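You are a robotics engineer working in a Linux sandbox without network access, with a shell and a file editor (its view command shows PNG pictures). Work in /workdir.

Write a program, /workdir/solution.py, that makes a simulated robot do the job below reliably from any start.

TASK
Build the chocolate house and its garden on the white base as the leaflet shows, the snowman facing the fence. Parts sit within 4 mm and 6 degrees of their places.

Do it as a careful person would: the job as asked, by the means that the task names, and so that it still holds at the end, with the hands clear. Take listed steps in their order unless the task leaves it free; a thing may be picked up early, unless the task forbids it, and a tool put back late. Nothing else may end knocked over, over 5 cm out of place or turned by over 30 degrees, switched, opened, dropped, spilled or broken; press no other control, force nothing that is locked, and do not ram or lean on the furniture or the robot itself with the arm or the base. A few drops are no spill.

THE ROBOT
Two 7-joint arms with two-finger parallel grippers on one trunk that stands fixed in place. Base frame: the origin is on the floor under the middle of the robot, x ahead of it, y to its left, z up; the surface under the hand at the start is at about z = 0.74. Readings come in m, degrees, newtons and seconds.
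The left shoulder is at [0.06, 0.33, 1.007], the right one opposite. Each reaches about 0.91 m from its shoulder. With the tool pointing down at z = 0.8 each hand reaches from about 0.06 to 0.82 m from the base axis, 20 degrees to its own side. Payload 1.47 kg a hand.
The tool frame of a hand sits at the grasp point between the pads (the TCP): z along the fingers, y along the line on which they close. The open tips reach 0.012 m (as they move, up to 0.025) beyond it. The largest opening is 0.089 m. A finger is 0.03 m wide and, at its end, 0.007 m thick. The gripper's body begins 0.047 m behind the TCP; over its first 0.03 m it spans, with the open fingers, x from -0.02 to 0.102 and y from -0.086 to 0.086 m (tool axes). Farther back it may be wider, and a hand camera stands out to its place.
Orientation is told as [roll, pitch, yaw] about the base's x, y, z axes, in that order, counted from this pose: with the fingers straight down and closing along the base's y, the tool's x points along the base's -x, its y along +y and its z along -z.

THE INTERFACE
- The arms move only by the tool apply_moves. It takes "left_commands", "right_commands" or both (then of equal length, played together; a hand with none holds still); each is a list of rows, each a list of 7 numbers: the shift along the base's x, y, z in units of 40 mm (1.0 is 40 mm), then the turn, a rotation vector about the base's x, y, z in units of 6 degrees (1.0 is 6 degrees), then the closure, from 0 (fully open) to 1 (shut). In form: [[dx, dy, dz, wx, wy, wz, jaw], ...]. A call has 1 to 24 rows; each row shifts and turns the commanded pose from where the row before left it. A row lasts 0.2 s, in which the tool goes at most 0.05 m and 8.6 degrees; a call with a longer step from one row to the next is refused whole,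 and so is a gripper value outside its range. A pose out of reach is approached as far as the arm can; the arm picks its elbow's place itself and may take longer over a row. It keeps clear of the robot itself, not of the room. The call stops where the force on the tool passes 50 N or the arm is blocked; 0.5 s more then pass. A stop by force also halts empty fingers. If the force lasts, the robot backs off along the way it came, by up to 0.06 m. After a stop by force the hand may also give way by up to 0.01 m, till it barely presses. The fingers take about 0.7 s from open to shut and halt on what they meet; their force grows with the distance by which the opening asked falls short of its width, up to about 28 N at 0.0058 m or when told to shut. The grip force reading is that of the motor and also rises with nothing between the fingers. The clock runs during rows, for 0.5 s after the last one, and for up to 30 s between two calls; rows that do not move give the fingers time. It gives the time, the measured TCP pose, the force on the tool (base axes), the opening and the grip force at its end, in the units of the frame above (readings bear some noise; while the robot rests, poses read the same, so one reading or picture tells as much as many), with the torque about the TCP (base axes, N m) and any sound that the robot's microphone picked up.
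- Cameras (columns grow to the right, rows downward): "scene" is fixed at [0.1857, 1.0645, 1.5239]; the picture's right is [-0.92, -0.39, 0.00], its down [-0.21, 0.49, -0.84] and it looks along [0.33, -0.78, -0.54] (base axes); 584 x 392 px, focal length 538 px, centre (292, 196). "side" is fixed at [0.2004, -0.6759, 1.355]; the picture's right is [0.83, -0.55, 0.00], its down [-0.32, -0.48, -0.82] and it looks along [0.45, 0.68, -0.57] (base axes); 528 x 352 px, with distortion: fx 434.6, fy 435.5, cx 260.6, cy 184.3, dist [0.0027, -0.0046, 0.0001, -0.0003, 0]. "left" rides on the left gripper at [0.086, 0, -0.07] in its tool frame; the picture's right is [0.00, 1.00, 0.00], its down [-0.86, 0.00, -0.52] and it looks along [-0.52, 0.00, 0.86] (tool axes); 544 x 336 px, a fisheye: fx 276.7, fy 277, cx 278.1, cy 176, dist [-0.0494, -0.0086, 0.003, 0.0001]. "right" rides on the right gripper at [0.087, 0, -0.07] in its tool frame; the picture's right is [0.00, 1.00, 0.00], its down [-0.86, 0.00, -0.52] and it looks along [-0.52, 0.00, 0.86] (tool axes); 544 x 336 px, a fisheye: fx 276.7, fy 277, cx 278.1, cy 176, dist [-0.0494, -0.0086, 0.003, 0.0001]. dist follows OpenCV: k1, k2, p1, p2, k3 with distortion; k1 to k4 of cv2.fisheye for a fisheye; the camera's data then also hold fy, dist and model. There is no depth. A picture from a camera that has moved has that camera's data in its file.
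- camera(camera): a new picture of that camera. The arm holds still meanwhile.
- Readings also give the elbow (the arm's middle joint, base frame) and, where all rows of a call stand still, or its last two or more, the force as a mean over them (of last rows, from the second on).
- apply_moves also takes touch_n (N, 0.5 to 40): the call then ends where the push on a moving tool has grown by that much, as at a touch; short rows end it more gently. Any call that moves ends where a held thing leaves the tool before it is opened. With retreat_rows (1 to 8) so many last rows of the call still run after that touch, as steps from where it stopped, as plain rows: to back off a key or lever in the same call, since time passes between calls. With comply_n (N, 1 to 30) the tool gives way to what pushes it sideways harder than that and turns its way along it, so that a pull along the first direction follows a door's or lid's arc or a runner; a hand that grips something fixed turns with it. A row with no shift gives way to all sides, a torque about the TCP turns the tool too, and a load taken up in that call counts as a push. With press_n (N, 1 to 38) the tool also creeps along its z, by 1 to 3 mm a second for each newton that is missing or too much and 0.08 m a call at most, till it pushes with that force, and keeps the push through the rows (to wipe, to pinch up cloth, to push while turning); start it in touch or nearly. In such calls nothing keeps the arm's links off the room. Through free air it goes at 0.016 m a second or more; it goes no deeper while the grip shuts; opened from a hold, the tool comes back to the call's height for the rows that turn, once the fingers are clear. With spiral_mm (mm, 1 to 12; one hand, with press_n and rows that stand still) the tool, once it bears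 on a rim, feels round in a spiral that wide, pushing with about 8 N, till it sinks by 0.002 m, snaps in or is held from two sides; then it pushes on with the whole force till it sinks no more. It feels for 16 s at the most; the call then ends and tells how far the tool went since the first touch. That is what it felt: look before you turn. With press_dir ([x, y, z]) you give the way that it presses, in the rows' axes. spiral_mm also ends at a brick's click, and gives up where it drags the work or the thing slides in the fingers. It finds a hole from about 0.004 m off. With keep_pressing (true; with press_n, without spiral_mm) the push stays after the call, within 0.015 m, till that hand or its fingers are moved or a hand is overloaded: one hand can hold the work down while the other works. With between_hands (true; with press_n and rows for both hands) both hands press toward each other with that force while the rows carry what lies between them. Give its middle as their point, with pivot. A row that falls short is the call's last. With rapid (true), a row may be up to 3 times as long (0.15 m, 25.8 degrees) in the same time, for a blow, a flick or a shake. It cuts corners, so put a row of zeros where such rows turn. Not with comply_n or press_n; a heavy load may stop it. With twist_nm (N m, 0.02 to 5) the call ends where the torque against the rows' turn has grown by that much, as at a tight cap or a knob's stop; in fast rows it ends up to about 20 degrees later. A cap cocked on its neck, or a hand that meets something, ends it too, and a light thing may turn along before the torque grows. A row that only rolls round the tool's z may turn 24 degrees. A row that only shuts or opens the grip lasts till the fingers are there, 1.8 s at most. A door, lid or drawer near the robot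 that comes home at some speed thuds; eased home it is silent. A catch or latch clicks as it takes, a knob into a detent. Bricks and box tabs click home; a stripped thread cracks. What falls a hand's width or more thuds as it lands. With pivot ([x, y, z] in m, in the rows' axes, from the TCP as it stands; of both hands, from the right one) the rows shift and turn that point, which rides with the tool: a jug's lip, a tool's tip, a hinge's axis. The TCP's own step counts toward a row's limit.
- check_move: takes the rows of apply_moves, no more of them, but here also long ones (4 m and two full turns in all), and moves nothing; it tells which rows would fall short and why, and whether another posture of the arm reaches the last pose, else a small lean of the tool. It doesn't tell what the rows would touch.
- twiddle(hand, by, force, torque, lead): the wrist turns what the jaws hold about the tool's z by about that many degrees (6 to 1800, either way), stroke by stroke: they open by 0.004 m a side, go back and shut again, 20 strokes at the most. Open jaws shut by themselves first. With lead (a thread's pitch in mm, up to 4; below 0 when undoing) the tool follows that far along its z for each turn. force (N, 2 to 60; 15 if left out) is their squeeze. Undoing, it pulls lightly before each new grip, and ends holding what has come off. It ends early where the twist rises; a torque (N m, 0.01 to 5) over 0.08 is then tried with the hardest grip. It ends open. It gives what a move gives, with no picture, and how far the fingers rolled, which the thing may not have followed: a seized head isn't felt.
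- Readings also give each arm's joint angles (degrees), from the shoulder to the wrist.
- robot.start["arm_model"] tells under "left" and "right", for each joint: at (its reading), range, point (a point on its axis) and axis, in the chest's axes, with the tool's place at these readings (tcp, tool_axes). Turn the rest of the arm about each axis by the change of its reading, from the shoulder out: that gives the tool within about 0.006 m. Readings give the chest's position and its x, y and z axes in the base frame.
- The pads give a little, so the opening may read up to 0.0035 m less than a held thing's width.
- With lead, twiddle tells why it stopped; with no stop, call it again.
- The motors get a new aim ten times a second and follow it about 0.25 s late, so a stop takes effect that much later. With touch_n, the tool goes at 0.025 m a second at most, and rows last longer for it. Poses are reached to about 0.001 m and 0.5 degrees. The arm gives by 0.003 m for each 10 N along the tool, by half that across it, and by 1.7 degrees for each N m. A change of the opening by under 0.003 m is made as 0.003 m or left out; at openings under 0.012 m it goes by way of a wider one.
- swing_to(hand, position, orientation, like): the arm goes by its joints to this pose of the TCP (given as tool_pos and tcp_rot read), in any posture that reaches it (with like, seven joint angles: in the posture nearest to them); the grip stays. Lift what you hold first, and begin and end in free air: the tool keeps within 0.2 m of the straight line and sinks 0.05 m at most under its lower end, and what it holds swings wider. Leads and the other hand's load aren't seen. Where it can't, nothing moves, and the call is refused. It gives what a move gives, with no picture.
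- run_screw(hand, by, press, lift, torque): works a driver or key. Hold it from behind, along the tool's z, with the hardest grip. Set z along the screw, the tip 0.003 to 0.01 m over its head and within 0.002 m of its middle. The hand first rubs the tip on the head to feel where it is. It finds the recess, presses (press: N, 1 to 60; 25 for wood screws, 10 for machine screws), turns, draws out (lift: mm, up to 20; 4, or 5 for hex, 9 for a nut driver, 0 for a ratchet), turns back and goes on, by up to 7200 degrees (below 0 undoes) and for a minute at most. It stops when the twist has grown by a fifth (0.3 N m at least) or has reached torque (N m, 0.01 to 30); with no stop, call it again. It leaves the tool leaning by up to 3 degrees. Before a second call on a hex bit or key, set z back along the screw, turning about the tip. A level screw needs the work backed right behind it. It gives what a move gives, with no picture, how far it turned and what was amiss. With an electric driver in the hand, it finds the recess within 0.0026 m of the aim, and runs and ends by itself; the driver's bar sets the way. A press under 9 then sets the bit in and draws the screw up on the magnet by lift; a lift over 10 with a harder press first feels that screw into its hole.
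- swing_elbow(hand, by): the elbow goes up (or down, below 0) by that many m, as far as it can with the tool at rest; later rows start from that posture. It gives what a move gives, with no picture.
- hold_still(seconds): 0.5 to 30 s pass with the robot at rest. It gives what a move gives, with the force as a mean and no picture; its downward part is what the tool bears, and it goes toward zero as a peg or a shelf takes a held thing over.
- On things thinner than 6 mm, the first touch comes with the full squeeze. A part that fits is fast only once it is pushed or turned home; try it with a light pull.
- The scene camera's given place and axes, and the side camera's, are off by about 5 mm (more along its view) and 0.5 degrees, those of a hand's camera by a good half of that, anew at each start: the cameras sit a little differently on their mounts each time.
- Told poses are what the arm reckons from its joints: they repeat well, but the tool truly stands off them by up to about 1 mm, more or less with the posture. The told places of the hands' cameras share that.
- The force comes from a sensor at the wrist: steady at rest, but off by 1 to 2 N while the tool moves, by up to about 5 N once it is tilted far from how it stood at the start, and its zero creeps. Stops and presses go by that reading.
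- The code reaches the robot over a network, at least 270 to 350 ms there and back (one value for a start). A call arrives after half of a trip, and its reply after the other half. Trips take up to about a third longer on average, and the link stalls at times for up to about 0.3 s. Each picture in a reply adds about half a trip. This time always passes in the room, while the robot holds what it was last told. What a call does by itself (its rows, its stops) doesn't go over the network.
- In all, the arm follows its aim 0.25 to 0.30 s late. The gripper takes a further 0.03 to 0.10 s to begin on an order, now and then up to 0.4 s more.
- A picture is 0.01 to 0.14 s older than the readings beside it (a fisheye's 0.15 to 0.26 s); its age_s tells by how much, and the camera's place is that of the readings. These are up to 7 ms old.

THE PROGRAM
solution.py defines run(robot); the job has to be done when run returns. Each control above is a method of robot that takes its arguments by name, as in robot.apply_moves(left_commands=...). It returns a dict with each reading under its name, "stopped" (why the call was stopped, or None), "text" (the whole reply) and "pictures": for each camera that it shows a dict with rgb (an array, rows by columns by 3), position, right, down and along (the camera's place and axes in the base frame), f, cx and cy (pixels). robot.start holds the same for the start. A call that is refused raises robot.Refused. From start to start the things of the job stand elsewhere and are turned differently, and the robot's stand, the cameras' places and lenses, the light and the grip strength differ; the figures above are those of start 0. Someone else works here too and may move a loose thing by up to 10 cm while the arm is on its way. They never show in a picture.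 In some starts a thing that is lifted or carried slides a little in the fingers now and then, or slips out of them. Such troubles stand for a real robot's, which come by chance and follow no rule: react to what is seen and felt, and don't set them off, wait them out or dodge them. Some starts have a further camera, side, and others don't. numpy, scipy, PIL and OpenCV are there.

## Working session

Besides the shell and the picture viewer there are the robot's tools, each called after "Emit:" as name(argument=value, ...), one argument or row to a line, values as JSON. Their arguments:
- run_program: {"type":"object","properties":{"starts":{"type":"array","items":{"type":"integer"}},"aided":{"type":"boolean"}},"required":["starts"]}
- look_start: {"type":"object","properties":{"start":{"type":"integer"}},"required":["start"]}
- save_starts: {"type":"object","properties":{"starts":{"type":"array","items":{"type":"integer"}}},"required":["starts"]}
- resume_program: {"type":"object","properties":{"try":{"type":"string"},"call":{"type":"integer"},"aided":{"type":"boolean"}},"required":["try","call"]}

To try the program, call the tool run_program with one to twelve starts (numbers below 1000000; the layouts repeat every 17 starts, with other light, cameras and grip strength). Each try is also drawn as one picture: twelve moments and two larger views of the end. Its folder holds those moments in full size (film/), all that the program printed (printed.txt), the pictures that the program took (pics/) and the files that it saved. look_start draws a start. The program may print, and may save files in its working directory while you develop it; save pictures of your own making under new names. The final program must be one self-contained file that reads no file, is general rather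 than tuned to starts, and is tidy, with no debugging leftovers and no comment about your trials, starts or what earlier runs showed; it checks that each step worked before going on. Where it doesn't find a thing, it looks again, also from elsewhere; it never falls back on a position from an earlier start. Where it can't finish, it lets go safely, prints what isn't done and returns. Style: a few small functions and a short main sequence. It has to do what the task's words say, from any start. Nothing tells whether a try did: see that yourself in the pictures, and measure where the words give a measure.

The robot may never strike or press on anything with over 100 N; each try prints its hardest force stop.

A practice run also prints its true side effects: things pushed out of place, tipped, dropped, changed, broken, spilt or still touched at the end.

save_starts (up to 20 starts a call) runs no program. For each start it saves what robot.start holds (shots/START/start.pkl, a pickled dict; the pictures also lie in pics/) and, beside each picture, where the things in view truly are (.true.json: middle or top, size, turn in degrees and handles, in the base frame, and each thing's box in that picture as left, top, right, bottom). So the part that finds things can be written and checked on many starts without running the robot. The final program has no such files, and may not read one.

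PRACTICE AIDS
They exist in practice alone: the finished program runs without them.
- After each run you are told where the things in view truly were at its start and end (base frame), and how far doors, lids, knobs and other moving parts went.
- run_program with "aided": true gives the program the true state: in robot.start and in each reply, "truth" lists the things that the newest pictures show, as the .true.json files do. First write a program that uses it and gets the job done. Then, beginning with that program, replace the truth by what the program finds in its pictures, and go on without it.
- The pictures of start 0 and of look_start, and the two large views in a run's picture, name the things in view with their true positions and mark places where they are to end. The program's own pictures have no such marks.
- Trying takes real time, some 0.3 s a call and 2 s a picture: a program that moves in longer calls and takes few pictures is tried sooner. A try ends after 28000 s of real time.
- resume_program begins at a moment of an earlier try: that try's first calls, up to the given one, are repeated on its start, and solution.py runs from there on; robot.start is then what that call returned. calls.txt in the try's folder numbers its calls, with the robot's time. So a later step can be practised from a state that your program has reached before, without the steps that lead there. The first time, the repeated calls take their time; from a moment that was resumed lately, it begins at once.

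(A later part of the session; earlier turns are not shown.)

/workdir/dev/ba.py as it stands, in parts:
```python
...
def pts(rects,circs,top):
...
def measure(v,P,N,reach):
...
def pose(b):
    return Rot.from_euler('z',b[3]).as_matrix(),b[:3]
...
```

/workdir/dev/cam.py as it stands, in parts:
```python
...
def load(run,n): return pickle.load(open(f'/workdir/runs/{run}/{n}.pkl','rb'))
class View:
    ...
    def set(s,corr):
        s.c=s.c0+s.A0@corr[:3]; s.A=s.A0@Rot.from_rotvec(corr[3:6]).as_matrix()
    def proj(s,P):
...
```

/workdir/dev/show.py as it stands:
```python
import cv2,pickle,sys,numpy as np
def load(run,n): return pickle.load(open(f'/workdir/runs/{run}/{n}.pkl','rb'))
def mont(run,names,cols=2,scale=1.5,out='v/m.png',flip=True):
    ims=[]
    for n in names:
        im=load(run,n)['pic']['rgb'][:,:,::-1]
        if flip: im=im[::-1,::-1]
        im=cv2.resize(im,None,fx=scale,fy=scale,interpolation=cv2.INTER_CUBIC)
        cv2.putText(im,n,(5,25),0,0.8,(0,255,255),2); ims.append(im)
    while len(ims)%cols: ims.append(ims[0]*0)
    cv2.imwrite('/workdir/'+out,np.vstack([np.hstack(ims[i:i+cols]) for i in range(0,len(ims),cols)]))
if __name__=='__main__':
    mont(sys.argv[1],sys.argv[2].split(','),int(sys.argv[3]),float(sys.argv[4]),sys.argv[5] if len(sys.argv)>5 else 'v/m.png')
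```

```bash
cd /workdir; cat > dev/ba2.py <<'EOF'
import sys; sys.path.insert(0,'/workdir/dev')
from ba import *
rects=np.array([[0,-24.5,50.33,3.83],[0,68.5,50.33,3.83],[-46.5,22,3.83,40.83],[46.5,22,3.83,40.83],[0,-34.5,14.33,3.83],[-101,45,9.33,3.83],[101,45,9.33,3.83],[-80,-74,35.33,3.83],[80,-74,35.33,3.83]])/1000
circs=np.array([[97,-25,6.33],[-26,-74,5.33],[26,-74,5.33]])/1000
P,N=pts(rects,circs,np.array([.13,.09]))
def calib(vs,b,free=False):
    x=np.r_[np.zeros(6),b]
    for reach in (7,5,3,2):
        R,t=pose(x[6:]); M=[]
        for v in vs: v.set(x[:6]); M.append(measure(v,P@R.T+t,N@R.T,reach))
        def f(x):
            R,t=pose(x[6:]); out=[]
            for v,(m,n,ok) in zip(vs,M):
                v.set(x[:6]); out.append((((v.proj(P@R.T+t)-m)*n).sum(1))[ok])
            out.append((x[6:]-b)*(1 if free else 1e5))
            return np.concatenate(out)
        r=least_squares(f,x,loss='cauchy',f_scale=max(.4,reach/5),x_scale=1e-3); x=r.x
    print(np.round(x[:3]*1e3,2),np.round(np.degrees(x[3:6]),2),np.round(x[6:9],4),np.degrees(x[9]).round(2),np.median(abs(r.fun)),len(r.fun))
    return x
if __name__=='__main__':
    b=np.r_[0.585,0.1137,0.7566,np.radians(-95.4)]
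    vs=[View(load('003_start0',n)['pic']) for n in ['t0','t1','t2','t3','t4','t5','f0','f1']]
    calib(vs,b); calib(vs,b,True)
EOF
python3 dev/ba2.py
```

```text
[ 3.16  4.46 -5.4 ] [-0.17 -0.32 -0.24] [0.5864 0.1137 0.7562] -95.4 0.14135198434072666 2207
[ 2.79  4.37 -5.11] [-0.16 -0.28 -0.22] [0.5864 0.1133 0.7562] -95.4 0.1344386545971738 2207
```

```bash
cd /workdir; cat > dev/kin.py <<'EOF'
import numpy as np, pickle
from scipy.spatial.transform import Rotation as Rot
R0=np.diag([-1.,1,-1])
def rot(r=0,p=0,y=0): return Rot.from_euler('xyz',[r,p,y],degrees=True).as_matrix()@R0
def axrot(a,t):
    K=np.array([[0,-a[2],a[1]],[a[2],0,-a[0]],[-a[1],a[0],0]]); return np.eye(3)+np.sin(t)*K+(1-np.cos(t))*K@K
class Kin:
    def __init__(s,st,side):
        m=st['arm_model'][side]; C=np.array(st['chest axes']).T; c=np.array(st['chest position'])
        s.at=np.radians(m['at']); s.lim=np.radians(m['range']); s.pt=np.array(m['point'])@C.T+c; s.ax=np.array(m['axis'])@C.T
        s.ax/=np.linalg.norm(s.ax,axis=1,keepdims=True)
        s.p=C@np.array(m['tcp'])+c; s.R=C@np.array(m['tool_axes']).T
    def fk(s,q):
        R=np.eye(3); t=np.zeros(3); P=[];A=[]
        for i in range(7):
            P.append(R@s.pt[i]+t); A.append(R@s.ax[i])
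            Q=axrot(s.ax[i],q[i]-s.at[i]); t=t+R@(s.pt[i]-Q@s.pt[i]); R=R@Q
        return R@s.p+t,R@s.R,np.array(P),np.array(A)
if __name__=='__main__':
    st=pickle.load(open('/workdir/shots/0/start.pkl','rb'))
    import glob
    for side in ('left','right'):
        k=Kin(st,side)
        p,R,P,A=k.fk(np.zeros(7)); print(side,'zero',p.round(4),R.round(3).tolist()); print(P.round(4),A.round(3))
    for f in sorted(glob.glob('/workdir/runs/003_start0/*.pkl'))[::4]:
        r=pickle.load(open(f,'rb'))['reply']
        for side in ('left','right'):
            if side+'_joint angles' not in r: print(f,list(r)); continue
            k=Kin(st,side); p,R,P,A=k.fk(np.radians(r[side+'_joint angles']))
            print(side,((p-r[side+'_tool_pos'])*1e3).round(1),Rot.from_matrix(R@rot(*r[side+'_tcp_rot']).T).as_rotvec(degrees=True).round(2))
EOF
python3 dev/kin.py | head -50
```

```text
left zero [-0.0411  0.33    1.8894] [[-1.0, 0.0, 0.0], [-0.0, -1.0, -0.0], [0.0, -0.0, 1.0]]
[[ 0.0599  0.33    1.0071]
 [ 0.0599  0.33    1.0071]
 [ 0.0598  0.33    1.3001]
 [ 0.1123  0.33    1.3001]
 [ 0.0348  0.33    1.6427]
 [ 0.0348  0.33    1.6427]
 [-0.0411  0.33    1.7396]] [[ 0.  0. -1.]
 [-0.  1.  0.]
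 [ 0.  0. -1.]
 [-0.  1.  0.]
 [ 0.  0. -1.]
 [-0.  1.  0.]
 [-0.  0. -1.]]
right zero [-0.0406 -0.33    1.8895] [[-1.0, 0.0, 0.0], [-0.0, -1.0, 0.0], [0.0, 0.0, 1.0]]
[[ 0.0601 -0.33    1.0071]
 [ 0.0601 -0.33    1.0071]
 [ 0.0602 -0.33    1.3001]
 [ 0.1127 -0.3299  1.3001]
 [ 0.0353 -0.33    1.6426]
 [ 0.0353 -0.33    1.6426]
 [-0.0407 -0.33    1.7397]] [[ 0.  0.  1.]
 [-0.  1.  0.]
 [ 0. -0.  1.]
 [-0.  1.  0.]
 [ 0.  0.  1.]
 [-0.  1.  0.]
 [ 0.  0.  1.]]
/workdir/runs/003_start0/b0.pkl ['stopped', 'text', 'taken']
/workdir/runs/003_start0/b0.pkl ['stopped', 'text', 'taken']
/workdir/runs/003_start0/b2.pkl ['stopped', 'text', 'taken']
/workdir/runs/003_start0/b2.pkl ['stopped', 'text', 'taken']
/workdir/runs/003_start0/b6.pkl ['stopped', 'text', 'taken']
/workdir/runs/003_start0/b6.pkl ['stopped', 'text', 'taken']
/workdir/runs/003_start0/f0.pkl ['stopped', 'text', 'taken']
/workdir/runs/003_start0/f0.pkl ['stopped', 'text', 'taken']
/workdir/runs/003_start0/h2.pkl ['stopped', 'text', 'taken']
/workdir/runs/003_start0/h2.pkl ['stopped', 'text', 'taken']
/workdir/runs/003_start0/k2.pkl ['stopped', 'text', 'taken']
/workdir/runs/003_start0/k2.pkl ['stopped', 'text', 'taken']
/workdir/runs/003_start0/s0.pkl ['stopped', 'text', 'taken']
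/workdir/runs/003_start0/s0.pkl ['stopped', 'text', 'taken']
/workdir/runs/003_start0/t2.pkl ['stopped', 'text', 'taken']
/workdir/runs/003_start0/t2.pkl ['stopped', 'text', 'taken']
/workdir/runs/003_start0/t6.pkl ['stopped', 'text', 'taken']
/workdir/runs/003_start0/t6.pkl ['stopped', 'text', 'taken']
```

```bash
cd /workdir; python3 - <<'EOF'
import sys; sys.path.insert(0,'dev')
from kin import *
for s in range(17):
    st=pickle.load(open(f'shots/{s}/start.pkl','rb'))
    o=[]
    for side in ('left','right'):
        p=st['pictures'][side]; k=Kin(st,side)
        R=rot(*st[side+'_tcp_rot'])
        A=np.array([p['right'],p['down'],p['along']]).T
        o+= [((p['position']-np.array(st[side+'_tool_pos']))@R*1e3).round(1), (k.R.T@A)[:,2].round(4), p['f'],p['cx'],p['cy'],p['rgb'].shape[:2]]
    print(s,*o)
EOF
cat > dev/lib0.py <<'EOF'
import numpy as np, cv2, pickle, time
from scipy.spatial.transform import Rotation as Rot
R0 = np.diag([-1.0, 1.0, -1.0])
def rot(roll=0, pitch=0, yaw=0):
    return Rot.from_euler('xyz', [roll, pitch, yaw], degrees=True).as_matrix() @ R0
class Hand:
    def __init__(s, robot, side):
        s.robot, s.side = robot, side
        s.sync(robot.start); s.jaw = 0.0 if robot.start[side+'_gripper_width']>0.08 else 1-robot.start[side+'_gripper_width']/0.089
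    def sync(s, r):
        s.last = r
        s.p = np.array(r[s.side+'_tool_pos']); s.R = rot(*r[s.side+'_tcp_rot'])
    def rows(s, p, R, step=0.04, turn=7.5, jaw=None):
        dp = np.array(p)-s.p; rv = Rot.from_matrix(R@s.R.T).as_rotvec(degrees=True)
        n = int(max(1, np.ceil(np.linalg.norm(dp)/step), np.ceil(np.linalg.norm(rv)/turn)))
        if jaw is not None: s.jaw = jaw
        return [list(dp/n/0.04)+list(rv/n/6)+[s.jaw] for _ in range(n)]
    def log(s, tag, p, R):
        r=s.last; S=s.side
        print(S, tag, np.round(p,4), 'err', np.round((s.p-p)*1e3,1), Rot.from_matrix(s.R@R.T).as_rotvec(degrees=True).round(1), 'F', r[S+'_wrist_force'], 'T', r[S+'_torque'], 'w', r[S+'_gripper_width'], r[S+'_grip_force'], 't', r['time_s'], r['stopped'] or '')
    def go(s, p, R=None, step=0.04, jaw=None, tail=0, **kw):
        R = s.R if R is None else R; p=np.array(p,float)
        rows = s.rows(p, R, step, jaw=jaw)+[[0]*6+[s.jaw]]*tail
        for i in range(0, len(rows), 24):
            r = s.robot.apply_moves(**{s.side+'_commands': [[float(v) for v in q] for q in rows[i:i+24]]}, **kw)
            if r['stopped']: break
        s.sync(r); s.log('go',p,R)
        return r
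    def grip(s, jaw):
        s.jaw=jaw
        r=s.robot.apply_moves(**{s.side+'_commands': [[0,0,0,0,0,0,float(jaw)]]}); p,R=s.p,s.R; s.sync(r); s.log('grip',p,R); return r
    def hold(s,t=0.5):
        r=s.robot.hold_still(seconds=t); p,R=s.p,s.R; s.sync(r); s.log('hold',p,R); return r
    def snap(s, name, other=None):
        r = s.robot.camera(camera=s.side)
        pic = r['pictures'][s.side]
        pickle.dump(dict(pic=pic, reply=s.last, other=other and other.last, truth=r.get('truth')), open(name+'.pkl','wb'))
        return pic
def show(r,*names):
    for t in r['truth']:
        if t['name'] in names: print('   truth',t['name'],t['centre'],t['yaw'],t['tilt'],t['foot_top_z'])
CAM_P = np.array([0.0865,0,-0.07])
def aim(target, dist, yaw, pitch, dv=0):
    R = Rot.from_euler('z',yaw,degrees=True).as_matrix()@rot(0,pitch,0)
    a=np.radians(31.1-dv)
    along = R@np.array([-np.sin(a),0,np.cos(a)])
    return np.array(target)-along*dist-R@CAM_P, R
EOF
cat > dev/e3.py <<'EOF'
def run(robot):
    L = Hand(robot,'left'); Rr = Hand(robot,'right')
    # servo precision
    p=np.array([0.40,0.08,0.90]); R=rot(0,0,90)
    L.go(p,R); L.hold(); L.hold(); L.go(p,R); L.hold(); L.go(p,R); L.go(p,R)
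    for d in ([0.0005,0,0],[0,0.0003,0],[0,0,-0.0003],[-0.0004,0,0],[0,-0.0004,0]):
        p=p+d; L.go(p,R); L.hold()
    L.go(p+[0,0,-0.04],R,step=0.005); L.hold()
    L.go([0.40,0.08,0.90],rot(0,0,0)); L.go([0.40,0.08,0.90],rot(0,0,0))
    # look at left fingers from the right hand (from -y side, sees outer face) 
    T=np.array([0.40,0.08,0.90])
    Rr.go([0.40,-0.2,1.0],rot(0,0,30))
    Rr.go(*aim(T,0.24,45,-45,15)); Rr.hold(); Rr.snap('g0',L)
    L.go(T,rot(0,0,45)); L.go(T,rot(0,0,45))
    for j in (0,0.5,0.75,0.9,1.0):
        L.grip(j); L.hold(); Rr.snap(f'gA{int(j*100)}',L); L.snap(f'gL{int(j*100)}')
    L.go(T,rot(0,0,135)); L.go(T,rot(0,0,135)); L.hold(); Rr.snap('gB100',L)
    Rr.go([0.35,-0.25,1.0],rot(0,0,0))
    # tip length
    L.go([0.40,0.08,0.80],rot(0,0,0))
    for j in (1.0,0.9,0.75,0.5,0.25,0.0):
        L.grip(j)
        r=L.go([0.40,0.08,0.745],rot(),step=0.002,touch_n=3); 
        if j==1.0: print(r['text'])
        L.hold(); L.go([0.40,0.08,0.775],rot())
EOF
cat dev/lib0.py dev/e3.py > solution.py
```

```text
0 [ 86.5   0.  -70.1] [-0.5161  0.001   0.8565] 276.7 278.1 176.0 (336, 544) [ 86.2  -0.5 -70. ] [-5.162e-01  6.000e-04  8.565e-01] 276.7 278.1 176.0 (336, 544)
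1 [ 85.7   0.2 -70.1] [-5.178e-01 -5.000e-04  8.555e-01] 276.7 278.1 176.0 (336, 544) [ 86.9   0.1 -70.1] [-5.177e-01 -2.000e-04  8.557e-01] 276.7 278.1 176.0 (336, 544)
2 [ 86.5   0.3 -70.4] [-0.5163 -0.0016  0.8564] 276.7 278.1 176.0 (336, 544) [ 86.9  -0.4 -70.3] [-0.5162 -0.0014  0.8564] 276.7 278.1 176.0 (336, 544)
3 [ 86.8  -0.2 -70.2] [-0.5177  0.      0.8556] 276.7 278.1 176.0 (336, 544) [ 85.5  -0.1 -70. ] [-5.178e-01  2.000e-04  8.555e-01] 276.7 278.1 176.0 (336, 544)
4 [ 85.7  -0.2 -69.9] [-0.516   0.001   0.8566] 276.7 278.1 176.0 (336, 544) [ 86.5   0.4 -69.9] [-0.516   0.001   0.8566] 276.7 278.1 176.0 (336, 544)
5 [ 86.    0.1 -70. ] [-5.162e-01 -6.000e-04  8.565e-01] 276.7 278.1 176.0 (336, 544) [ 86.6  -0.  -70.2] [-5.166e-01 -7.000e-04  8.563e-01] 276.7 278.1 176.0 (336, 544)
6 [ 86.3   0.5 -70.1] [-0.5168 -0.0011  0.8562] 276.7 278.1 176.0 (336, 544) [ 86.8  -0.7 -70.3] [-0.5166 -0.0012  0.8561] 276.7 278.1 176.0 (336, 544)
7 [ 87.1  -0.3 -69.7] [-0.5162 -0.002   0.8564] 276.7 278.1 176.0 (336, 544) [ 85.8  -0.3 -70.2] [-0.5163 -0.0023  0.8564] 276.7 278.1 176.0 (336, 544)
8 [ 86.5   0.4 -70.4] [-5.166e-01  7.000e-04  8.562e-01] 276.7 278.1 176.0 (336, 544) [ 86.   -0.8 -70.2] [-0.5166  0.0009  0.8562] 276.7 278.1 176.0 (336, 544)
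9 [ 86.4  -0.  -70.1] [-5.161e-01  2.000e-04  8.565e-01] 276.7 278.1 176.0 (336, 544) [ 85.6  -0.2 -70. ] [-5.159e-01 -1.000e-04  8.566e-01] 276.7 278.1 176.0 (336, 544)
10 [ 85.8   0.  -70. ] [-5.172e-01  2.000e-04  8.558e-01] 276.7 278.1 176.0 (336, 544) [ 87.    0.4 -70.1] [-5.172e-01  4.000e-04  8.558e-01] 276.7 278.1 176.0 (336, 544)
11 [ 86.4   0.2 -70.1] [-5.173e-01  4.000e-04  8.558e-01] 276.7 278.1 176.0 (336, 544) [ 86.4  -0.8 -70.4] [-5.174e-01  5.000e-04  8.557e-01] 276.7 278.1 176.0 (336, 544)
12 [ 86.3   0.6 -70. ] [-5.174e-01 -6.000e-04  8.557e-01] 276.7 278.1 176.0 (336, 544) [ 86.8  -0.5 -70.2] [-5.174e-01 -5.000e-04  8.557e-01] 276.7 278.1 176.0 (336, 544)
13 [ 86.4   0.2 -70.2] [-5.172e-01 -3.000e-04  8.558e-01] 276.7 278.1 176.0 (336, 544) [ 85.9  -0.7 -70.3] [-0.5169 -0.      0.856 ] 276.7 278.1 176.0 (336, 544)
14 [ 86.5   0.3 -70.3] [-5.167e-01 -3.000e-04  8.562e-01] 276.7 278.1 176.0 (336, 544) [ 86.2  -0.6 -69.9] [-5.170e-01 -5.000e-04  8.559e-01] 276.7 278.1 176.0 (336, 544)
15 [ 86.5   0.8 -70.4] [-0.5164 -0.0011  0.8564] 276.7 278.1 176.0 (336, 544) [ 86.6  -0.5 -70.1] [-0.516  -0.001   0.8566] 276.7 278.1 176.0 (336, 544)
16 [ 86.3   0.1 -70.4] [-5.182e-01 -6.000e-04  8.553e-01] 276.7 278.1 176.0 (336, 544) [ 85.5  -0.1 -70.1] [-5.180e-01 -7.000e-04  8.554e-01] 276.7 278.1 176.0 (336, 544)
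```

Emit:
run_program(
  starts=[0],
)

```text
start 0: the program ran to its end; ended at 115 s after 77 calls; force stops 0; side effects: none; picture: runs/004_start0/film.png
truly, at the start (base frame, m): snow base middle [0.586, 0.114, 0.748], turned -95.0 degrees; gable wall middle [0.588, 0.344, 0.796], turned -91.0 degrees; gable wall middle [0.546, 0.345, 0.796], turned -91.0 degrees; side wall middle [0.504, 0.345, 0.776], turned -91.0 degrees; side wall middle [0.462, 0.346, 0.776], turned -91.0 degrees; door slab middle [0.42, 0.346, 0.774], turned -91.0 degrees; fir tree middle [0.686, -0.099, 0.79], turned -90.0 degrees; fir tree middle [0.687, -0.193, 0.79], turned -90.0 degrees; fence panel middle [0.642, -0.1, 0.766], turned -90.0 degrees; fence panel middle [0.643, -0.194, 0.766], turned -90.0 degrees; roof slab middle [0.767, -0.052, 0.755], turned 180.0 degrees; candy stick middle [0.59, -0.075, 0.776], turned -90.0 degrees; roof slab middle [0.763, 0.105, 0.755], turned -161.0 degrees; candy stick middle [0.59, -0.121, 0.776], turned -90.0 degrees; wafer roll middle [0.532, -0.147, 0.762], turned 0.0 degrees; snowman body middle [0.758, -0.299, 0.759], turned 118.0 degrees
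truly, at the end (base frame, m): snow base middle [0.586, 0.114, 0.748], turned -95.0 degrees; gable wall middle [0.588, 0.344, 0.796], turned -91.0 degrees; gable wall middle [0.546, 0.345, 0.796], turned -91.0 degrees; side wall middle [0.504, 0.345, 0.776], turned -91.0 degrees; side wall middle [0.462, 0.346, 0.776], turned -91.0 degrees; door slab middle [0.42, 0.346, 0.774], turned -91.0 degrees; fir tree middle [0.686, -0.099, 0.79], turned -90.0 degrees; fir tree middle [0.687, -0.193, 0.79], turned -90.0 degrees; fence panel middle [0.642, -0.1, 0.766], turned -90.0 degrees; fence panel middle [0.643, -0.194, 0.766], turned -90.0 degrees; roof slab middle [0.767, -0.052, 0.755], turned 180.0 degrees; candy stick middle [0.59, -0.075, 0.776], turned -90.0 degrees; roof slab middle [0.763, 0.105, 0.755], turned -161.0 degrees; candy stick middle [0.59, -0.121, 0.776], turned -90.0 degrees; wafer roll middle [0.532, -0.147, 0.762], turned 0.0 degrees; snowman body middle [0.758, -0.299, 0.759], turned 118.0 degrees
.  0. ] F [0.0, -0.2, -0.2] T [0.04, 0.0, 0.0] w 0.022 0.1 t 92.1 stopped in row 7 (left hand): the force on the tool changed by as much as was asked; the commanded pose now lies on the row's line, as far along as the tool got
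left hold [0.4001 0.0799 0.7652] err [ 0.  -0.1  0. ] [0. 0. 0.] F [-0.1, -0.2, 0.0] T [0.04, 0.0, 0.0] w 0.022 0.0 t 93.4 
left go [0.4   0.08  0.775] err [-0.4 -0.4 -0.3] [-0.3  0.3 -0.1] F [-0.4, -0.2, -0.3] T [0.03, -0.05, 0.0] w 0.022 0.1 t 94.5 
left grip [0.3996 0.0796 0.7747] err [0.4 0.8 0.6] [0.  0.  0.1] F [-0.2, -0.1, -0.3] T [0.02, -0.03, 0.0] w 0.0439 0.1 t 95.8 
left go [0.4   0.08  0.745] err [-0.2  0.1 18.6] [-0.3  0.3  0. ] F [-0.1, -0.1, 0.0] T [0.01, -0.04, 0.0] w 0.0439 0.0 t 98.3 stopped in row 8 (left hand): the force on the tool changed by as much as was asked; the commanded pose now lies on the row's line, as far along as the tool got
left hold [0.3998 0.0801 0.7636] err [0. 0. 0.] [0. 0. 0.] F [-0.1, -0.1, 0.0] T [0.03, -0.04, 0.0] w 0.0439 0.1 t 99.6 
left go [0.4   0.08  0.775] err [-0.1  0.   0. ] [-0.1 -0.2 -0. ] F [0.0, 0.1, 0.0] T [-0.01, 0.01, -0.01] w 0.0439 0.1 t 100.8 
left grip [0.3999 0.08   0.775 ] err [ 0.3 -0.3  0.3] [0. 0. 0.] F [0.0, -0.1, -0.3] T [0.02, 0.01, -0.01] w 0.067 0.2 t 102.3 
left go [0.4   0.08  0.745] err [ 0.2 -0.6 14.2] [-0.1 -0.2 -0. ] F [-0.1, 0.1, 0.4] T [0.05, -0.03, -0.01] w 0.0673 0.0 t 105.2 stopped in row 10 (left hand): the force on the tool changed by as much as was asked; the commanded pose now lies on the row's line, as far along as the tool got
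left hold [0.4002 0.0794 0.7592] err [-0.1 -0.1  0.1] [ 0.   0.  -0.1] F [-0.3, 0.0, 0.2] T [0.06, -0.04, -0.01] w 0.0673 0.3 t 106.6 
left go [0.4   0.08  0.775] err [ 0.   0.5 -0.1] [0.4 0.  0. ] F [-0.1, -0.1, -0.5] T [0.02, -0.02, -0.01] w 0.067 0.1 t 107.7 
left grip [0.4    0.0805 0.7749] err [ 0.1 -0.4  0. ] [-0.   0.   0.1] F [-0.2, -0.1, -0.2] T [0.01, -0.03, -0.01] w 0.0889 0.1 t 109.0 
left go [0.4   0.08  0.745] err [0.3 0.3 7.1] [ 0.  -0.1  0.1] F [0.0, -0.1, 0.3] T [0.04, -0.01, 0.0] w 0.0889 0.0 t 112.6 stopped in row 14 (left hand): the force on the tool changed by as much as was asked; the commanded pose now lies on the row's line, as far along as the tool got
left hold [0.4003 0.0803 0.7521] err [0. 0. 0.] [0. 0. 0.] F [0.0, 0.0, 0.3] T [0.03, 0.0, 0.0] w 0.0889 0.2 t 114.0 
left go [0.4   0.08  0.775] err [-1.   0.6 -0.8] [-0.1 -0.2  0.2] F [-0.3, -0.1, -0.2] T [0.03, -0.03, -0.01] w 0.0889 0.2 t 115.1
```

```bash
cd /workdir; cut -c1-150 runs/004_start0/printed.txt | sed 's/ T \[[^]]*\]//' | grep -v '^right_\|^left_\|^chest' | head -68; python3 dev/show.py 004_start0 gA0,gA90,gB100,gL90 2 1.5 v/m1.png
```

```text
left go [0.4  0.08 0.9 ] err [ 0.7  0.1 -0.1] [-0.2  0.1 -0.1] F [0.0, 0.2, -0.3] w 0.0889 0.0 t 3.3 
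left hold [0.4007 0.0801 0.8999] err [-0.2 -0.1 -0.3] [ 0.  -0.   0.1] F [0.0, 0.1, -0.1] w 0.0889 0.1 t 4.6 
left hold [0.4005 0.08   0.8996] err [0. 0. 0.] [0. 0. 0.] F [-0.1, 0.1, -0.1] w 0.0889 0.0 t 6.0 
left go [0.4  0.08 0.9 ] err [ 0.5  0.  -0.4] [-0.2  0.1 -0. ] F [-0.2, 0.1, -0.1] w 0.0889 0.1 t 7.1 
left hold [0.4005 0.08   0.8996] err [0. 0. 0.] [0. 0. 0.] F [-0.1, 0.0, 0.0] w 0.0889 0.0 t 8.5 
left go [0.4  0.08 0.9 ] err [-0.7  0.1  0.6] [ 0.5 -0.1 -0.1] F [-0.1, -0.1, -0.2] w 0.0889 0.1 t 9.6 
left go [0.4  0.08 0.9 ] err [ 0.3  0.6 -0.4] [-0.  -0.3  0. ] F [0.0, -0.2, -0.2] w 0.0889 0.1 t 10.7 
left go [0.4005 0.08   0.9   ] err [ 0.4 -0.1  0.4] [-0.1  0.2 -0.1] F [0.1, 0.0, -0.2] w 0.0889 0.2 t 11.8 
left hold [0.4009 0.0799 0.9004] err [ 0.  -0.2  0.2] [-0.1 -0.1  0.1] F [0.1, 0.0, -0.1] w 0.0889 0.1 t 13.2 
left go [0.4005 0.0803 0.9   ] err [-0.2  0.4 -0.4] [-0.2  0.1 -0. ] F [0.1, -0.2, -0.2] w 0.0889 0.1 t 14.3 
left hold [0.4003 0.0807 0.8996] err [-0.1  0.  -0.1] [0. 0. 0.] F [0.0, -0.3, -0.3] w 0.0889 0.1 t 15.7 
left go [0.4005 0.0803 0.8997] err [-0.1 -0.6 -0.4] [ 0.5 -0.1 -0. ] F [0.0, -0.1, -0.2] w 0.0889 0.0 t 16.8 
left hold [0.4004 0.0797 0.8993] err [0.2 0.  0.3] [0. 0. 0.] F [-0.2, 0.1, -0.1] w 0.0889 0.0 t 18.1 
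left go [0.4001 0.0803 0.8997] err [-0.6  0.2  0.3] [-0.2  0.1 -0.1] F [-0.1, 0.1, 0.0] w 0.0889 0.0 t 19.2 
left hold [0.3995 0.0805 0.9   ] err [0.2 0.  0. ] [ 0.  -0.   0.1] F [-0.2, 0.1, -0.2] w 0.0889 0.1 t 20.6 
left go [0.4001 0.0799 0.8997] err [ 0.  -0.4 -0.1] [-0.2  0.2 -0.1] F [0.0, -0.1, -0.1] w 0.0889 0.2 t 21.7 
left hold [0.4001 0.0795 0.8996] err [0.1 0.  0.1] [-0.  -0.1  0.1] F [0.0, -0.1, -0.1] w 0.0889 0.1 t 23.1 
left go [0.4001 0.0799 0.8597] err [0.  0.1 0. ] [ 0.1 -0.1 -0. ] F [-0.3, 0.5, -0.1] w 0.0889 0.0 t 25.8 
left hold [0.4001 0.08   0.8597] err [-0.2 -0.4  0.3] [ 0.  -0.1 -0. ] F [0.0, 0.1, -0.1] w 0.0889 0.0 t 27.1 
left go [0.4  0.08 0.9 ] err [ 0.  -0.1  0.2] [ 0.1 -0.2  0.2] F [-0.1, -0.3, -0.3] w 0.0889 0.1 t 30.6 
left go [0.4  0.08 0.9 ] err [0.4 0.3 0.1] [-0.1  0.3 -0.3] F [-0.2, 0.0, -0.2] w 0.0889 0.0 t 31.8 
right go [ 0.4 -0.2  1. ] err [-0.7  0.2 -0.5] [-0.1  0.2  0.1] F [-0.2, -0.4, -0.2] w 0.0889 0.0 t 33.7 
right go [0.3297 0.0097 1.0277] err [ 0.4 -0.5  0.7] [ 0.2 -0.1 -0.2] F [-0.6, -0.2, -0.5] w 0.0889 0.1 t 36.1 
right hold [0.3301 0.0092 1.0284] err [ 0.6  0.2 -0.6] [0. 0. 0.] F [-0.3, -0.3, -0.7] w 0.0889 0.0 t 37.5 
left go [0.4  0.08 0.9 ] err [-0.3  0.2  0.4] [ 0.1 -0.1  0.1] F [0.0, -0.1, 0.0] w 0.0889 0.1 t 40.3 
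left go [0.4  0.08 0.9 ] err [-0.3  0.   0.4] [ 0.1 -0.1 -0. ] F [0.0, -0.1, 0.0] w 0.0889 0.1 t 41.4 
left grip [0.3997 0.08   0.9004] err [0. 0. 0.] [0. 0. 0.] F [0.0, -0.1, -0.1] w 0.0889 0.0 t 42.5 
left hold [0.3997 0.08   0.9004] err [0. 0. 0.] [0. 0. 0.] F [0.0, -0.3, -0.2] w 0.0889 0.0 t 43.9 
left grip [0.3997 0.08   0.9004] err [-0.1  0.1 -0.3] [-0.1  0.4 -0.1] F [-0.3, 0.0, -0.2] w 0.0446 0.1 t 46.4 
left hold [0.3996 0.0801 0.9001] err [-0.1 -0.1  0. ] [0. 0. 0.] F [-0.2, 0.1, -0.1] w 0.0446 0.0 t 47.8 
left grip [0.3995 0.08   0.9001] err [0. 0. 0.] [0. 0. 0.] F [-0.3, -0.1, -0.1] w 0.022 0.1 t 50.1 
left hold [0.3995 0.08   0.9001] err [0. 0. 0.] [0. 0. 0.] F [-0.2, 0.0, -0.2] w 0.022 0.1 t 51.5 
left grip [0.3995 0.08   0.9001] err [0.  0.1 0. ] [0. 0. 0.] F [-0.3, 0.0, -0.2] w 0.0079 0.2 t 53.9 
left hold [0.3995 0.0801 0.9001] err [0. 0. 0.] [0. 0. 0.] F [-0.2, 0.0, -0.2] w 0.0079 0.1 t 55.2 
left grip [0.3995 0.0801 0.9001] err [0. 0. 0.] [0. 0. 0.] F [-0.2, 0.1, -0.2] w 0.0 22.8 t 57.6 
left hold [0.3995 0.0801 0.9001] err [ 0.  -0.1  0. ] [0. 0. 0.] F [-0.1, 0.0, -0.1] w 0.0 22.5 t 59.0 
left go [0.4  0.08 0.9 ] err [ 0.  -0.3  0. ] [0.1 0.1 0.5] F [0.1, 0.0, -0.5] w 0.0 23.0 t 63.6 
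left go [0.4  0.08 0.9 ] err [-0.3 -0.4  0. ] [ 0.1  0.1 -0.2] F [0.1, 0.0, -0.2] w 0.0 22.6 t 64.7 
left hold [0.3997 0.0796 0.9   ] err [0. 0. 0.] [0. 0. 0.] F [0.0, -0.2, -0.4] w 0.0 22.8 t 66.0 
right go [ 0.35 -0.25  1.  ] err [-1.4  0.   0.4] [0.2 0.  0.4] F [0.1, 0.4, -0.7] w 0.0889 0.0 t 69.3 
left go [0.4  0.08 0.8 ] err [ 0.5 -0.1 -1. ] [ 0.   0.3 -0.2] F [-0.3, 0.0, 0.1] w 0.0 23.1 t 73.8 
left grip [0.4005 0.0799 0.799 ] err [0.1 0.1 0.2] [-0.   0.   0.1] F [0.0, 0.0, -0.2] w 0.0 22.7 t 75.0 
left go [0.4   0.08  0.745] err [ 0.2 -0.4 19.2] [ 0.2 -0.1  0. ] F [0.2, -0.2, 0.1] w 0.0 23.2 t 80.0 stopped in row 21 (left han
time_s: 80.0
left joints allow a turn about the tool's z of: [70.0, -360.0]
stopped in row 21 (left hand): the force on the tool changed by as much as was asked; the commanded pose now lies on the row's line, as far along as t
left hold [0.4002 0.0796 0.7642] err [-0.1  0.1  0. ] [-0.   0.  -0.1] F [-0.1, -0.2, -0.1] w 0.0 22.8 t 81.3 
left go [0.4   0.08  0.775] err [-0.4  0.1 -0.2] [-0.4  0.1 -0.1] F [-0.3, 0.1, -0.3] w 0.0 22.5 t 82.4 
left grip [0.3996 0.0801 0.7748] err [0.3 0.3 0. ] [0.  0.1 0.1] F [0.0, 0.0, -0.3] w 0.0101 0.1 t 83.7 
left go [0.4   0.08  0.745] err [ 0.2  0.4 20.1] [-0.1 -0.2 -0. ] F [0.3, -0.2, 0.1] w 0.0101 0.0 t 86.0 stopped in row 7 (left ha
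left hold [0.4002 0.0804 0.7651] err [-0.2  0.1  0. ] [ 0.   0.  -0.1] F [0.0, -0.1, -0.1] w 0.0101 0.1 t 87.4 
left go [0.4   0.08  0.775] err [-1.  -0.8 -0.8] [0.3 0.  0. ] F [-0.1, 0.0, -0.2] w 0.0101 0.0 t 88.5 
left grip [0.399  0.0792 0.7742] err [0.  0.4 0.5] [0. 0. 0.] F [0.0, 0.0, -0.4] w 0.022 0.1 t 89.8 
left go [0.4   0.08  0.745] err [ 0.1 -0.1 20.2] [0.3 0.  0. ] F [0.0, -0.2, -0.2] w 0.022 0.1 t 92.1 stopped in row 7 (left hand):
left hold [0.4001 0.0799 0.7652] err [ 0.  -0.1  0. ] [0. 0. 0.] F [-0.1, -0.2, 0.0] w 0.022 0.0 t 93.4 
left go [0.4   0.08  0.775] err [-0.4 -0.4 -0.3] [-0.3  0.3 -0.1] F [-0.4, -0.2, -0.3] w 0.022 0.1 t 94.5 
left grip [0.3996 0.0796 0.7747] err [0.4 0.8 0.6] [0.  0.  0.1] F [-0.2, -0.1, -0.3] w 0.0439 0.1 t 95.8 
left go [0.4   0.08  0.745] err [-0.2  0.1 18.6] [-0.3  0.3  0. ] F [-0.1, -0.1, 0.0] w 0.0439 0.0 t 98.3 stopped in row 8 (left 
left hold [0.3998 0.0801 0.7636] err [0. 0. 0.] [0. 0. 0.] F [-0.1, -0.1, 0.0] w 0.0439 0.1 t 99.6 
left go [0.4   0.08  0.775] err [-0.1  0.   0. ] [-0.1 -0.2 -0. ] F [0.0, 0.1, 0.0] w 0.0439 0.1 t 100.8 
left grip [0.3999 0.08   0.775 ] err [ 0.3 -0.3  0.3] [0. 0. 0.] F [0.0, -0.1, -0.3] w 0.067 0.2 t 102.3 
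left go [0.4   0.08  0.745] err [ 0.2 -0.6 14.2] [-0.1 -0.2 -0. ] F [-0.1, 0.1, 0.4] w 0.0673 0.0 t 105.2 stopped in row 10 (le
left hold [0.4002 0.0794 0.7592] err [-0.1 -0.1  0.1] [ 0.   0.  -0.1] F [-0.3, 0.0, 0.2] w 0.0673 0.3 t 106.6 
left go [0.4   0.08  0.775] err [ 0.   0.5 -0.1] [0.4 0.  0. ] F [-0.1, -0.1, -0.5] w 0.067 0.1 t 107.7 
left grip [0.4    0.0805 0.7749] err [ 0.1 -0.4  0. ] [-0.   0.   0.1] F [-0.2, -0.1, -0.2] w 0.0889 0.1 t 109.0 
left go [0.4   0.08  0.745] err [0.3 0.3 7.1] [ 0.  -0.1  0.1] F [0.0, -0.1, 0.3] w 0.0889 0.0 t 112.6 stopped in row 14 (left ha
left hold [0.4003 0.0803 0.7521] err [0. 0. 0.] [0. 0. 0.] F [0.0, 0.0, 0.3] w 0.0889 0.2 t 114.0 
left go [0.4   0.08  0.775] err [-1.   0.6 -0.8] [-0.1 -0.2  0.2] F [-0.3, -0.1, -0.2] w 0.0889 0.2 t 115.1 
```

View /workdir/v/m1.png

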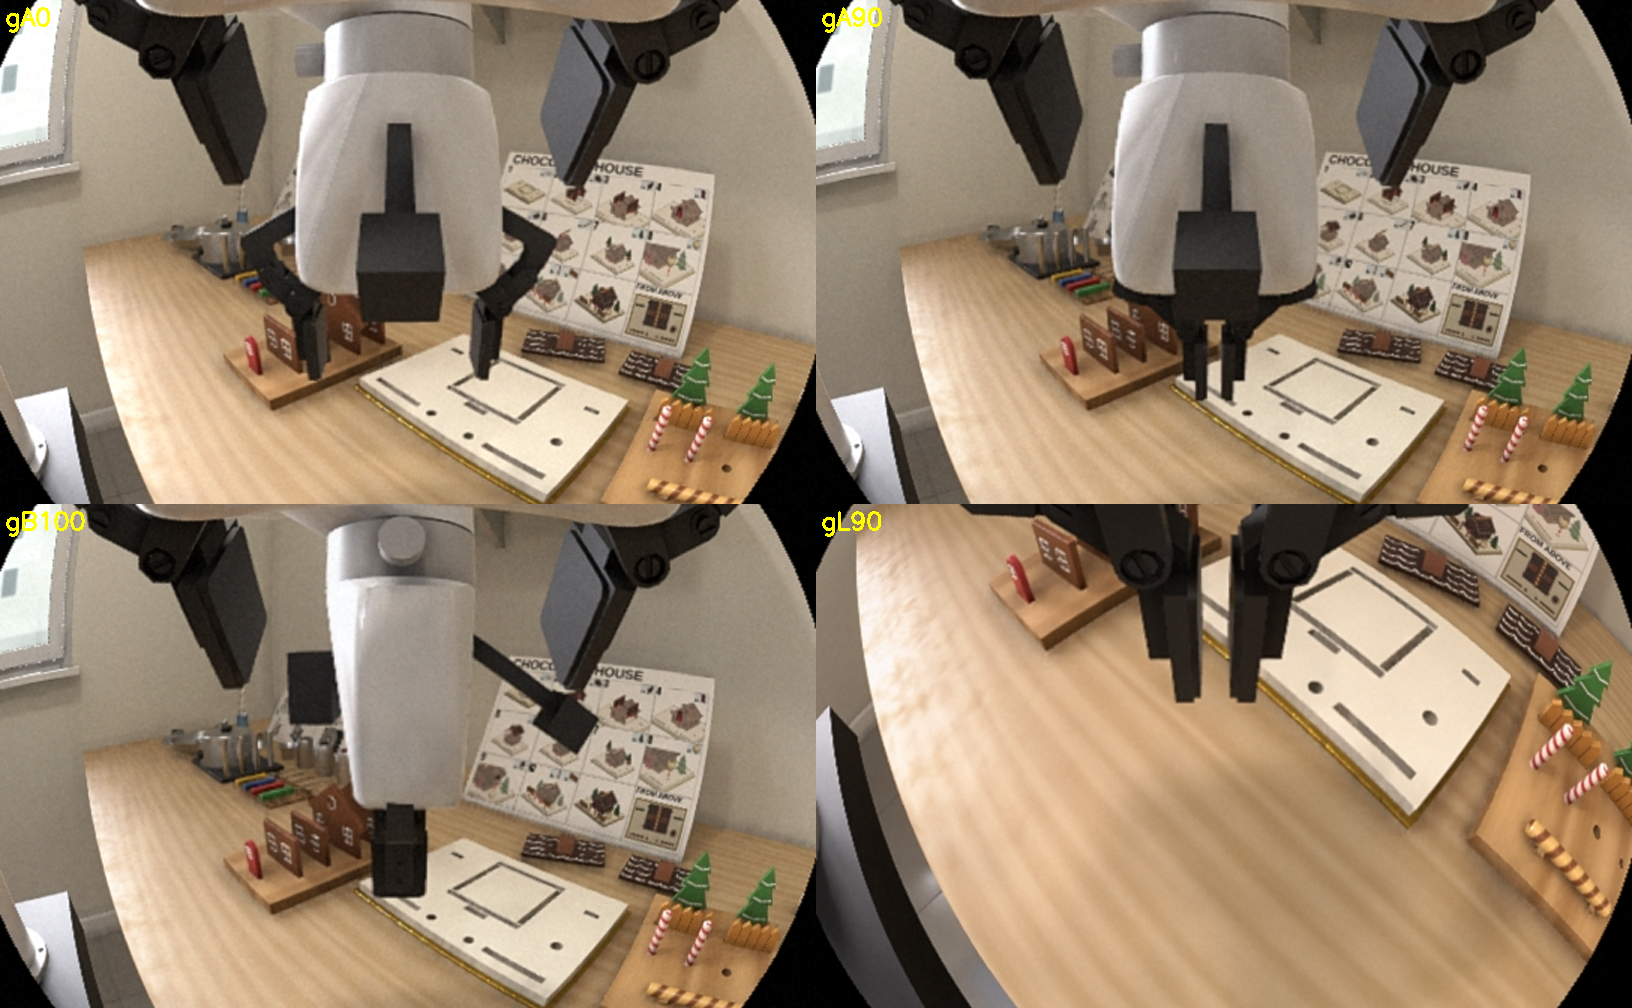

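```bash
cd /workdir; python3 - <<'EOF'
import sys,glob; sys.path.insert(0,'dev')
from kin import *
for f in sorted(glob.glob('runs/004_start0/g*.pkl')):
    d=pickle.load(open(f,'rb')); p=d['pic']; r=d['reply']; side='left' if 'gL' in f else 'right'
    R=rot(*r[side+'_tcp_rot']); A=np.array([p['right'],p['down'],p['along']]).T
    print(f[-10:],((p['position']-np.array(r[side+'_tool_pos']))@R*1e3).round(1),(R.T@A)[:,2].round(4),(R.T@A)[:,0].round(4))
EOF
python3 - <<'EOF'
import re
s=open('/workdir/dev/lib0.py').read()
s=s.replace("""        s.sync(r); s.log('go',p,R)
        return r""","""        p0=s.p; s.sync(r); s.log('go',p,R)
        if r['stopped'] and 'line' in r['stopped']:
            d=(p-p0)/np.linalg.norm(p-p0); s.p=p0+d*((s.p-p0)@d); s.R=R
        elif np.linalg.norm(s.p-p)<0.003 and Rot.from_matrix(s.R@R.T).magnitude()<0.02: s.p,s.R=p,R
        return r""")
s=s.replace("s.sync(r); s.log('grip',p,R); return r","s.sync(r); s.log('grip',p,R); s.p,s.R=p,R; return r").replace("s.sync(r); s.log('hold',p,R); return r","s.sync(r); s.log('hold',p,R); s.p,s.R=p,R; return r")
s=s.replace("r['stopped'] or '')","(r['stopped'] or '')[:60])")
open('/workdir/dev/lib0.py','w').write(s)
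EOF
cat > dev/e4.py <<'EOF'
def run(robot):
    L = Hand(robot,'left'); Rr = Hand(robot,'right')
    Rr.go([0.40,-0.2,1.0],rot(0,0,30))
    T=np.array([0.40,0.08,0.93])
    for name,xy,top,dz in (('gable',[0.545,0.345],0.846,0.05),('side',[0.461,0.346],0.807,0.04),('door',[0.419,0.346],0.802,0.04)):
        z=top+0.0 if name=='gable' else top+0.005
        if name=='gable': z=top-0.005
        R=rot(0,0,89)
        L.go(xy+[0.95],R,jaw=0.76); L.go(xy+[top+0.04],R); L.hold(); L.snap(name+'_pre')
        L.go(xy+[z],R,step=0.01,touch_n=5); L.hold(); L.snap(name+'_at'); L.grip(1.0); L.hold()
        L.go(xy+[z+0.02],R,step=0.004); L.hold();  L.go(xy+[0.95],R); L.hold(); L.snap(name+'_held')
        L.go(T,rot(0,0,135)); 
        Rr.go(*aim(T-[0,0,dz],0.19,45,-45,12)); Rr.hold(); Rr.snap(name+'_A',L); L.snap(name+'_held2')
        L.go(T,rot(0,0,175)); L.hold(); Rr.snap(name+'_B',L)
        L.go(xy+[0.95],R); L.go(xy+[z+0.016],R); L.hold(); r=L.go(xy+[z-0.002],R,step=0.002,touch_n=5); L.hold()
        if L.p[2]>z+0.004:
            r=L.robot.apply_moves(left_commands=[[0,0,0,0,0,0,1.0]]*3,press_n=8,spiral_mm=2); print(r['text'][-400:]); L.sync(r); L.log('spiral',np.array(xy+[z]),R)
        L.grip(0.76); L.go(xy+[0.95],R)
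EOF
cat dev/lib0.py dev/e4.py > solution.py
```

```text
rt0/g0.pkl [ 86.5  -0.8 -69.9] [-0.5173  0.0015  0.8557] [-4.0e-04  1.0e+00 -2.1e-03]
t0/gA0.pkl [ 86.5  -1.  -69.9] [-0.5173  0.0015  0.8557] [-5.e-04  1.e+00 -2.e-03]
/gA100.pkl [ 86.5  -1.  -69.9] [-0.5173  0.0015  0.8557] [-5.e-04  1.e+00 -2.e-03]
0/gA50.pkl [ 86.5  -1.  -69.9] [-0.5173  0.0015  0.8557] [-4.0e-04  1.0e+00 -2.1e-03]
0/gA75.pkl [ 86.5  -1.  -69.9] [-0.5174  0.0014  0.8558] [-5.e-04  1.e+00 -2.e-03]
0/gA90.pkl [ 86.5  -1.  -69.9] [-0.5173  0.0015  0.8557] [-5.0000e-04  1.0001e+00 -2.0000e-03]
/gB100.pkl [ 86.5  -1.  -69.9] [-0.5173  0.0015  0.8557] [-4.0e-04  1.0e+00 -2.1e-03]
t0/gL0.pkl [ 86.5   0.5 -70.2] [-0.5167  0.001   0.8561] [ 1.e-04  1.e+00 -9.e-04]
/gL100.pkl [ 86.4   0.2 -70.1] [-0.5163  0.0014  0.8564] [ 8.0e-04  1.0e+00 -1.2e-03]
0/gL50.pkl [ 86.4   0.2 -70.1] [-0.5163  0.0014  0.8564] [ 8.0e-04  1.0e+00 -1.2e-03]
0/gL75.pkl [ 86.4   0.2 -70.1] [-0.5163  0.0014  0.8564] [ 8.0e-04  1.0e+00 -1.2e-03]
0/gL90.pkl [ 86.4   0.2 -70.1] [-0.5163  0.0014  0.8564] [ 8.0e-04  1.0e+00 -1.2e-03]
```

Emit:
run_program(
  starts=[0],
)

```text
start 0: the program ran to its end; ended at 133 s after 88 calls; force stops 0; side effects: none; picture: runs/005_start0/film.png
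truly, at the start (base frame, m): snow base middle [0.586, 0.114, 0.748], turned -95.0 degrees; gable wall middle [0.588, 0.344, 0.796], turned -91.0 degrees; gable wall middle [0.546, 0.345, 0.796], turned -91.0 degrees; side wall middle [0.504, 0.345, 0.776], turned -91.0 degrees; side wall middle [0.462, 0.346, 0.776], turned -91.0 degrees; door slab middle [0.42, 0.346, 0.774], turned -91.0 degrees; fir tree middle [0.686, -0.099, 0.79], turned -90.0 degrees; fir tree middle [0.687, -0.193, 0.79], turned -90.0 degrees; fence panel middle [0.642, -0.1, 0.766], turned -90.0 degrees; fence panel middle [0.643, -0.194, 0.766], turned -90.0 degrees; roof slab middle [0.767, -0.052, 0.755], turned 180.0 degrees; candy stick middle [0.59, -0.075, 0.776], turned -90.0 degrees; roof slab middle [0.763, 0.105, 0.755], turned -161.0 degrees; candy stick middle [0.59, -0.121, 0.776], turned -90.0 degrees; wafer roll middle [0.532, -0.147, 0.762], turned 0.0 degrees; snowman body middle [0.758, -0.299, 0.759], turned 118.0 degrees
truly, at the end (base frame, m): snow base middle [0.586, 0.114, 0.748], turned -95.0 degrees; gable wall middle [0.588, 0.344, 0.796], turned -91.0 degrees; gable wall middle [0.546, 0.345, 0.796], turned -91.0 degrees; side wall middle [0.504, 0.345, 0.776], turned -91.0 degrees; side wall middle [0.462, 0.346, 0.776], turned -91.0 degrees; door slab middle [0.42, 0.346, 0.774], turned -91.0 degrees; fir tree middle [0.686, -0.099, 0.79], turned -90.0 degrees; fir tree middle [0.687, -0.193, 0.79], turned -90.0 degrees; fence panel middle [0.642, -0.1, 0.766], turned -90.0 degrees; fence panel middle [0.643, -0.194, 0.766], turned -90.0 degrees; roof slab middle [0.767, -0.052, 0.755], turned 180.0 degrees; candy stick middle [0.59, -0.075, 0.776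], turned -90.0 degrees; roof slab middle [0.763, 0.105, 0.755], turned -161.0 degrees; candy stick middle [0.59, -0.121, 0.776], turned -90.0 degrees; wafer roll middle [0.532, -0.147, 0.762], turned 0.0 degrees; snowman body middle [0.758, -0.299, 0.759], turned 118.0 degrees
-0.1  0.1  0.2] F [0.0, -0.1, -0.3] T [0.03, 0.0, -0.01] w 0.0209 0.0 t 98.6 
left grip [0.419 0.346 0.807] err [ 1.4  1.6 -0.6] [-0.1  0.1  0.2] F [-0.1, -0.2, -0.3] T [0.03, 0.0, 0.0] w 0.0068 27.6 t 100.4 
left hold [0.419 0.346 0.807] err [ 1.4  1.6 -0.6] [-0.1  0.1  0.2] F [-0.1, -0.2, -0.3] T [0.03, -0.01, -0.01] w 0.0068 28.3 t 101.8 
left go [0.419 0.346 0.827] err [ 1.5  1.4 -0.9] [-0.1  0.1  0.2] F [-0.1, -0.1, -0.6] T [0.02, -0.02, -0.01] w 0.0068 27.2 t 103.9 
left hold [0.419 0.346 0.827] err [ 1.4  1.4 -1.1] [-0.1  0.1  0.2] F [0.0, -0.1, -0.6] T [0.02, 0.0, -0.01] w 0.0068 27.6 t 105.3 
left go [0.419 0.346 0.95 ] err [ 0.7  1.2 -0.7] [-0.1  0.1  0.2] F [-0.2, -0.3, -0.1] T [0.05, -0.03, 0.0] w 0.0068 27.9 t 107.0 
left hold [0.419 0.346 0.95 ] err [ 0.9  1.1 -1. ] [-0.1  0.1  0.2] F [0.0, -0.1, -0.6] T [0.02, -0.01, -0.01] w 0.0068 27.4 t 108.3 
left go [0.4  0.08 0.93] err [ 1.5  0.1 -1.5] [-0.1  0.1  0.1] F [-0.3, -0.2, -0.5] T [0.03, -0.04, 0.0] w 0.0068 28.0 t 111.2 
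right go [0.3574 0.0374 0.9847] err [ 0.  -0.4  0.4] [-0.1  0.1 -0. ] F [-0.5, -0.1, -0.9] T [0.09, -0.11, -0.04] w 0.0889 0.0 t 112.3 
right hold [0.3574 0.0374 0.9847] err [ 0.  -0.4  0.4] [-0.1  0.1 -0. ] F [-0.5, -0.2, -0.9] T [0.1, -0.1, -0.03] w 0.0889 0.1 t 113.7 
left go [0.4  0.08 0.93] err [ 1.9  1.3 -1.5] [-0.1  0.  -0. ] F [-0.1, -0.3, -0.3] T [0.04, -0.01, 0.0] w 0.0068 28.1 t 116.8 
left hold [0.4  0.08 0.93] err [ 1.9  1.3 -1.6] [-0.1  0.  -0.1] F [0.1, -0.2, -0.2] T [0.04, 0.01, 0.0] w 0.0068 28.1 t 118.2 
left go [0.419 0.346 0.95 ] err [ 1.6  1.2 -0.9] [-0.2  0.1 -0. ] F [-0.1, -0.2, -0.5] T [0.03, -0.02, 0.0] w 0.0068 28.0 t 122.0 
left go [0.419 0.346 0.823] err [ 1.6  1.7 -0.4] [-0.1  0.1  0.1] F [-0.1, -0.8, -0.3] T [0.12, -0.02, 0.0] w 0.0068 27.8 t 123.7 
left hold [0.419 0.346 0.823] err [ 1.6  1.8 -0.5] [-0.1  0.1  0.1] F [-0.2, -0.3, -0.3] T [0.05, -0.03, 0.0] w 0.0068 27.9 t 125.1 
left go [0.419 0.346 0.805] err [1.2 1.8 1.3] [-0.1  0.1  0.1] F [-0.4, -0.1, 0.1] T [0.05, -0.03, 0.0] w 0.0068 27.9 t 128.2 stopped in row 10 (left hand): the force on the tool changed
left hold [0.419  0.346  0.8063] err [1.3 1.8 0. ] [-0.1  0.1  0.1] F [-0.3, -0.3, 0.0] T [0.04, -0.03, 0.0] w 0.0068 28.1 t 129.5 
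left grip [0.419  0.346  0.8063] err [1.2 1.8 0. ] [-0.1  0.1  0.1] F [-0.3, -0.3, -0.2] T [0.04, -0.05, 0.0] w 0.0209 0.0 t 130.8 
left go [0.419 0.346 0.95 ] err [1.5 1.7 0.4] [-0.1 -0.1  0.1] F [-0.1, -0.3, 0.0] T [0.05, 0.0, 0.0] w 0.0209 0.0 t 132.6
```

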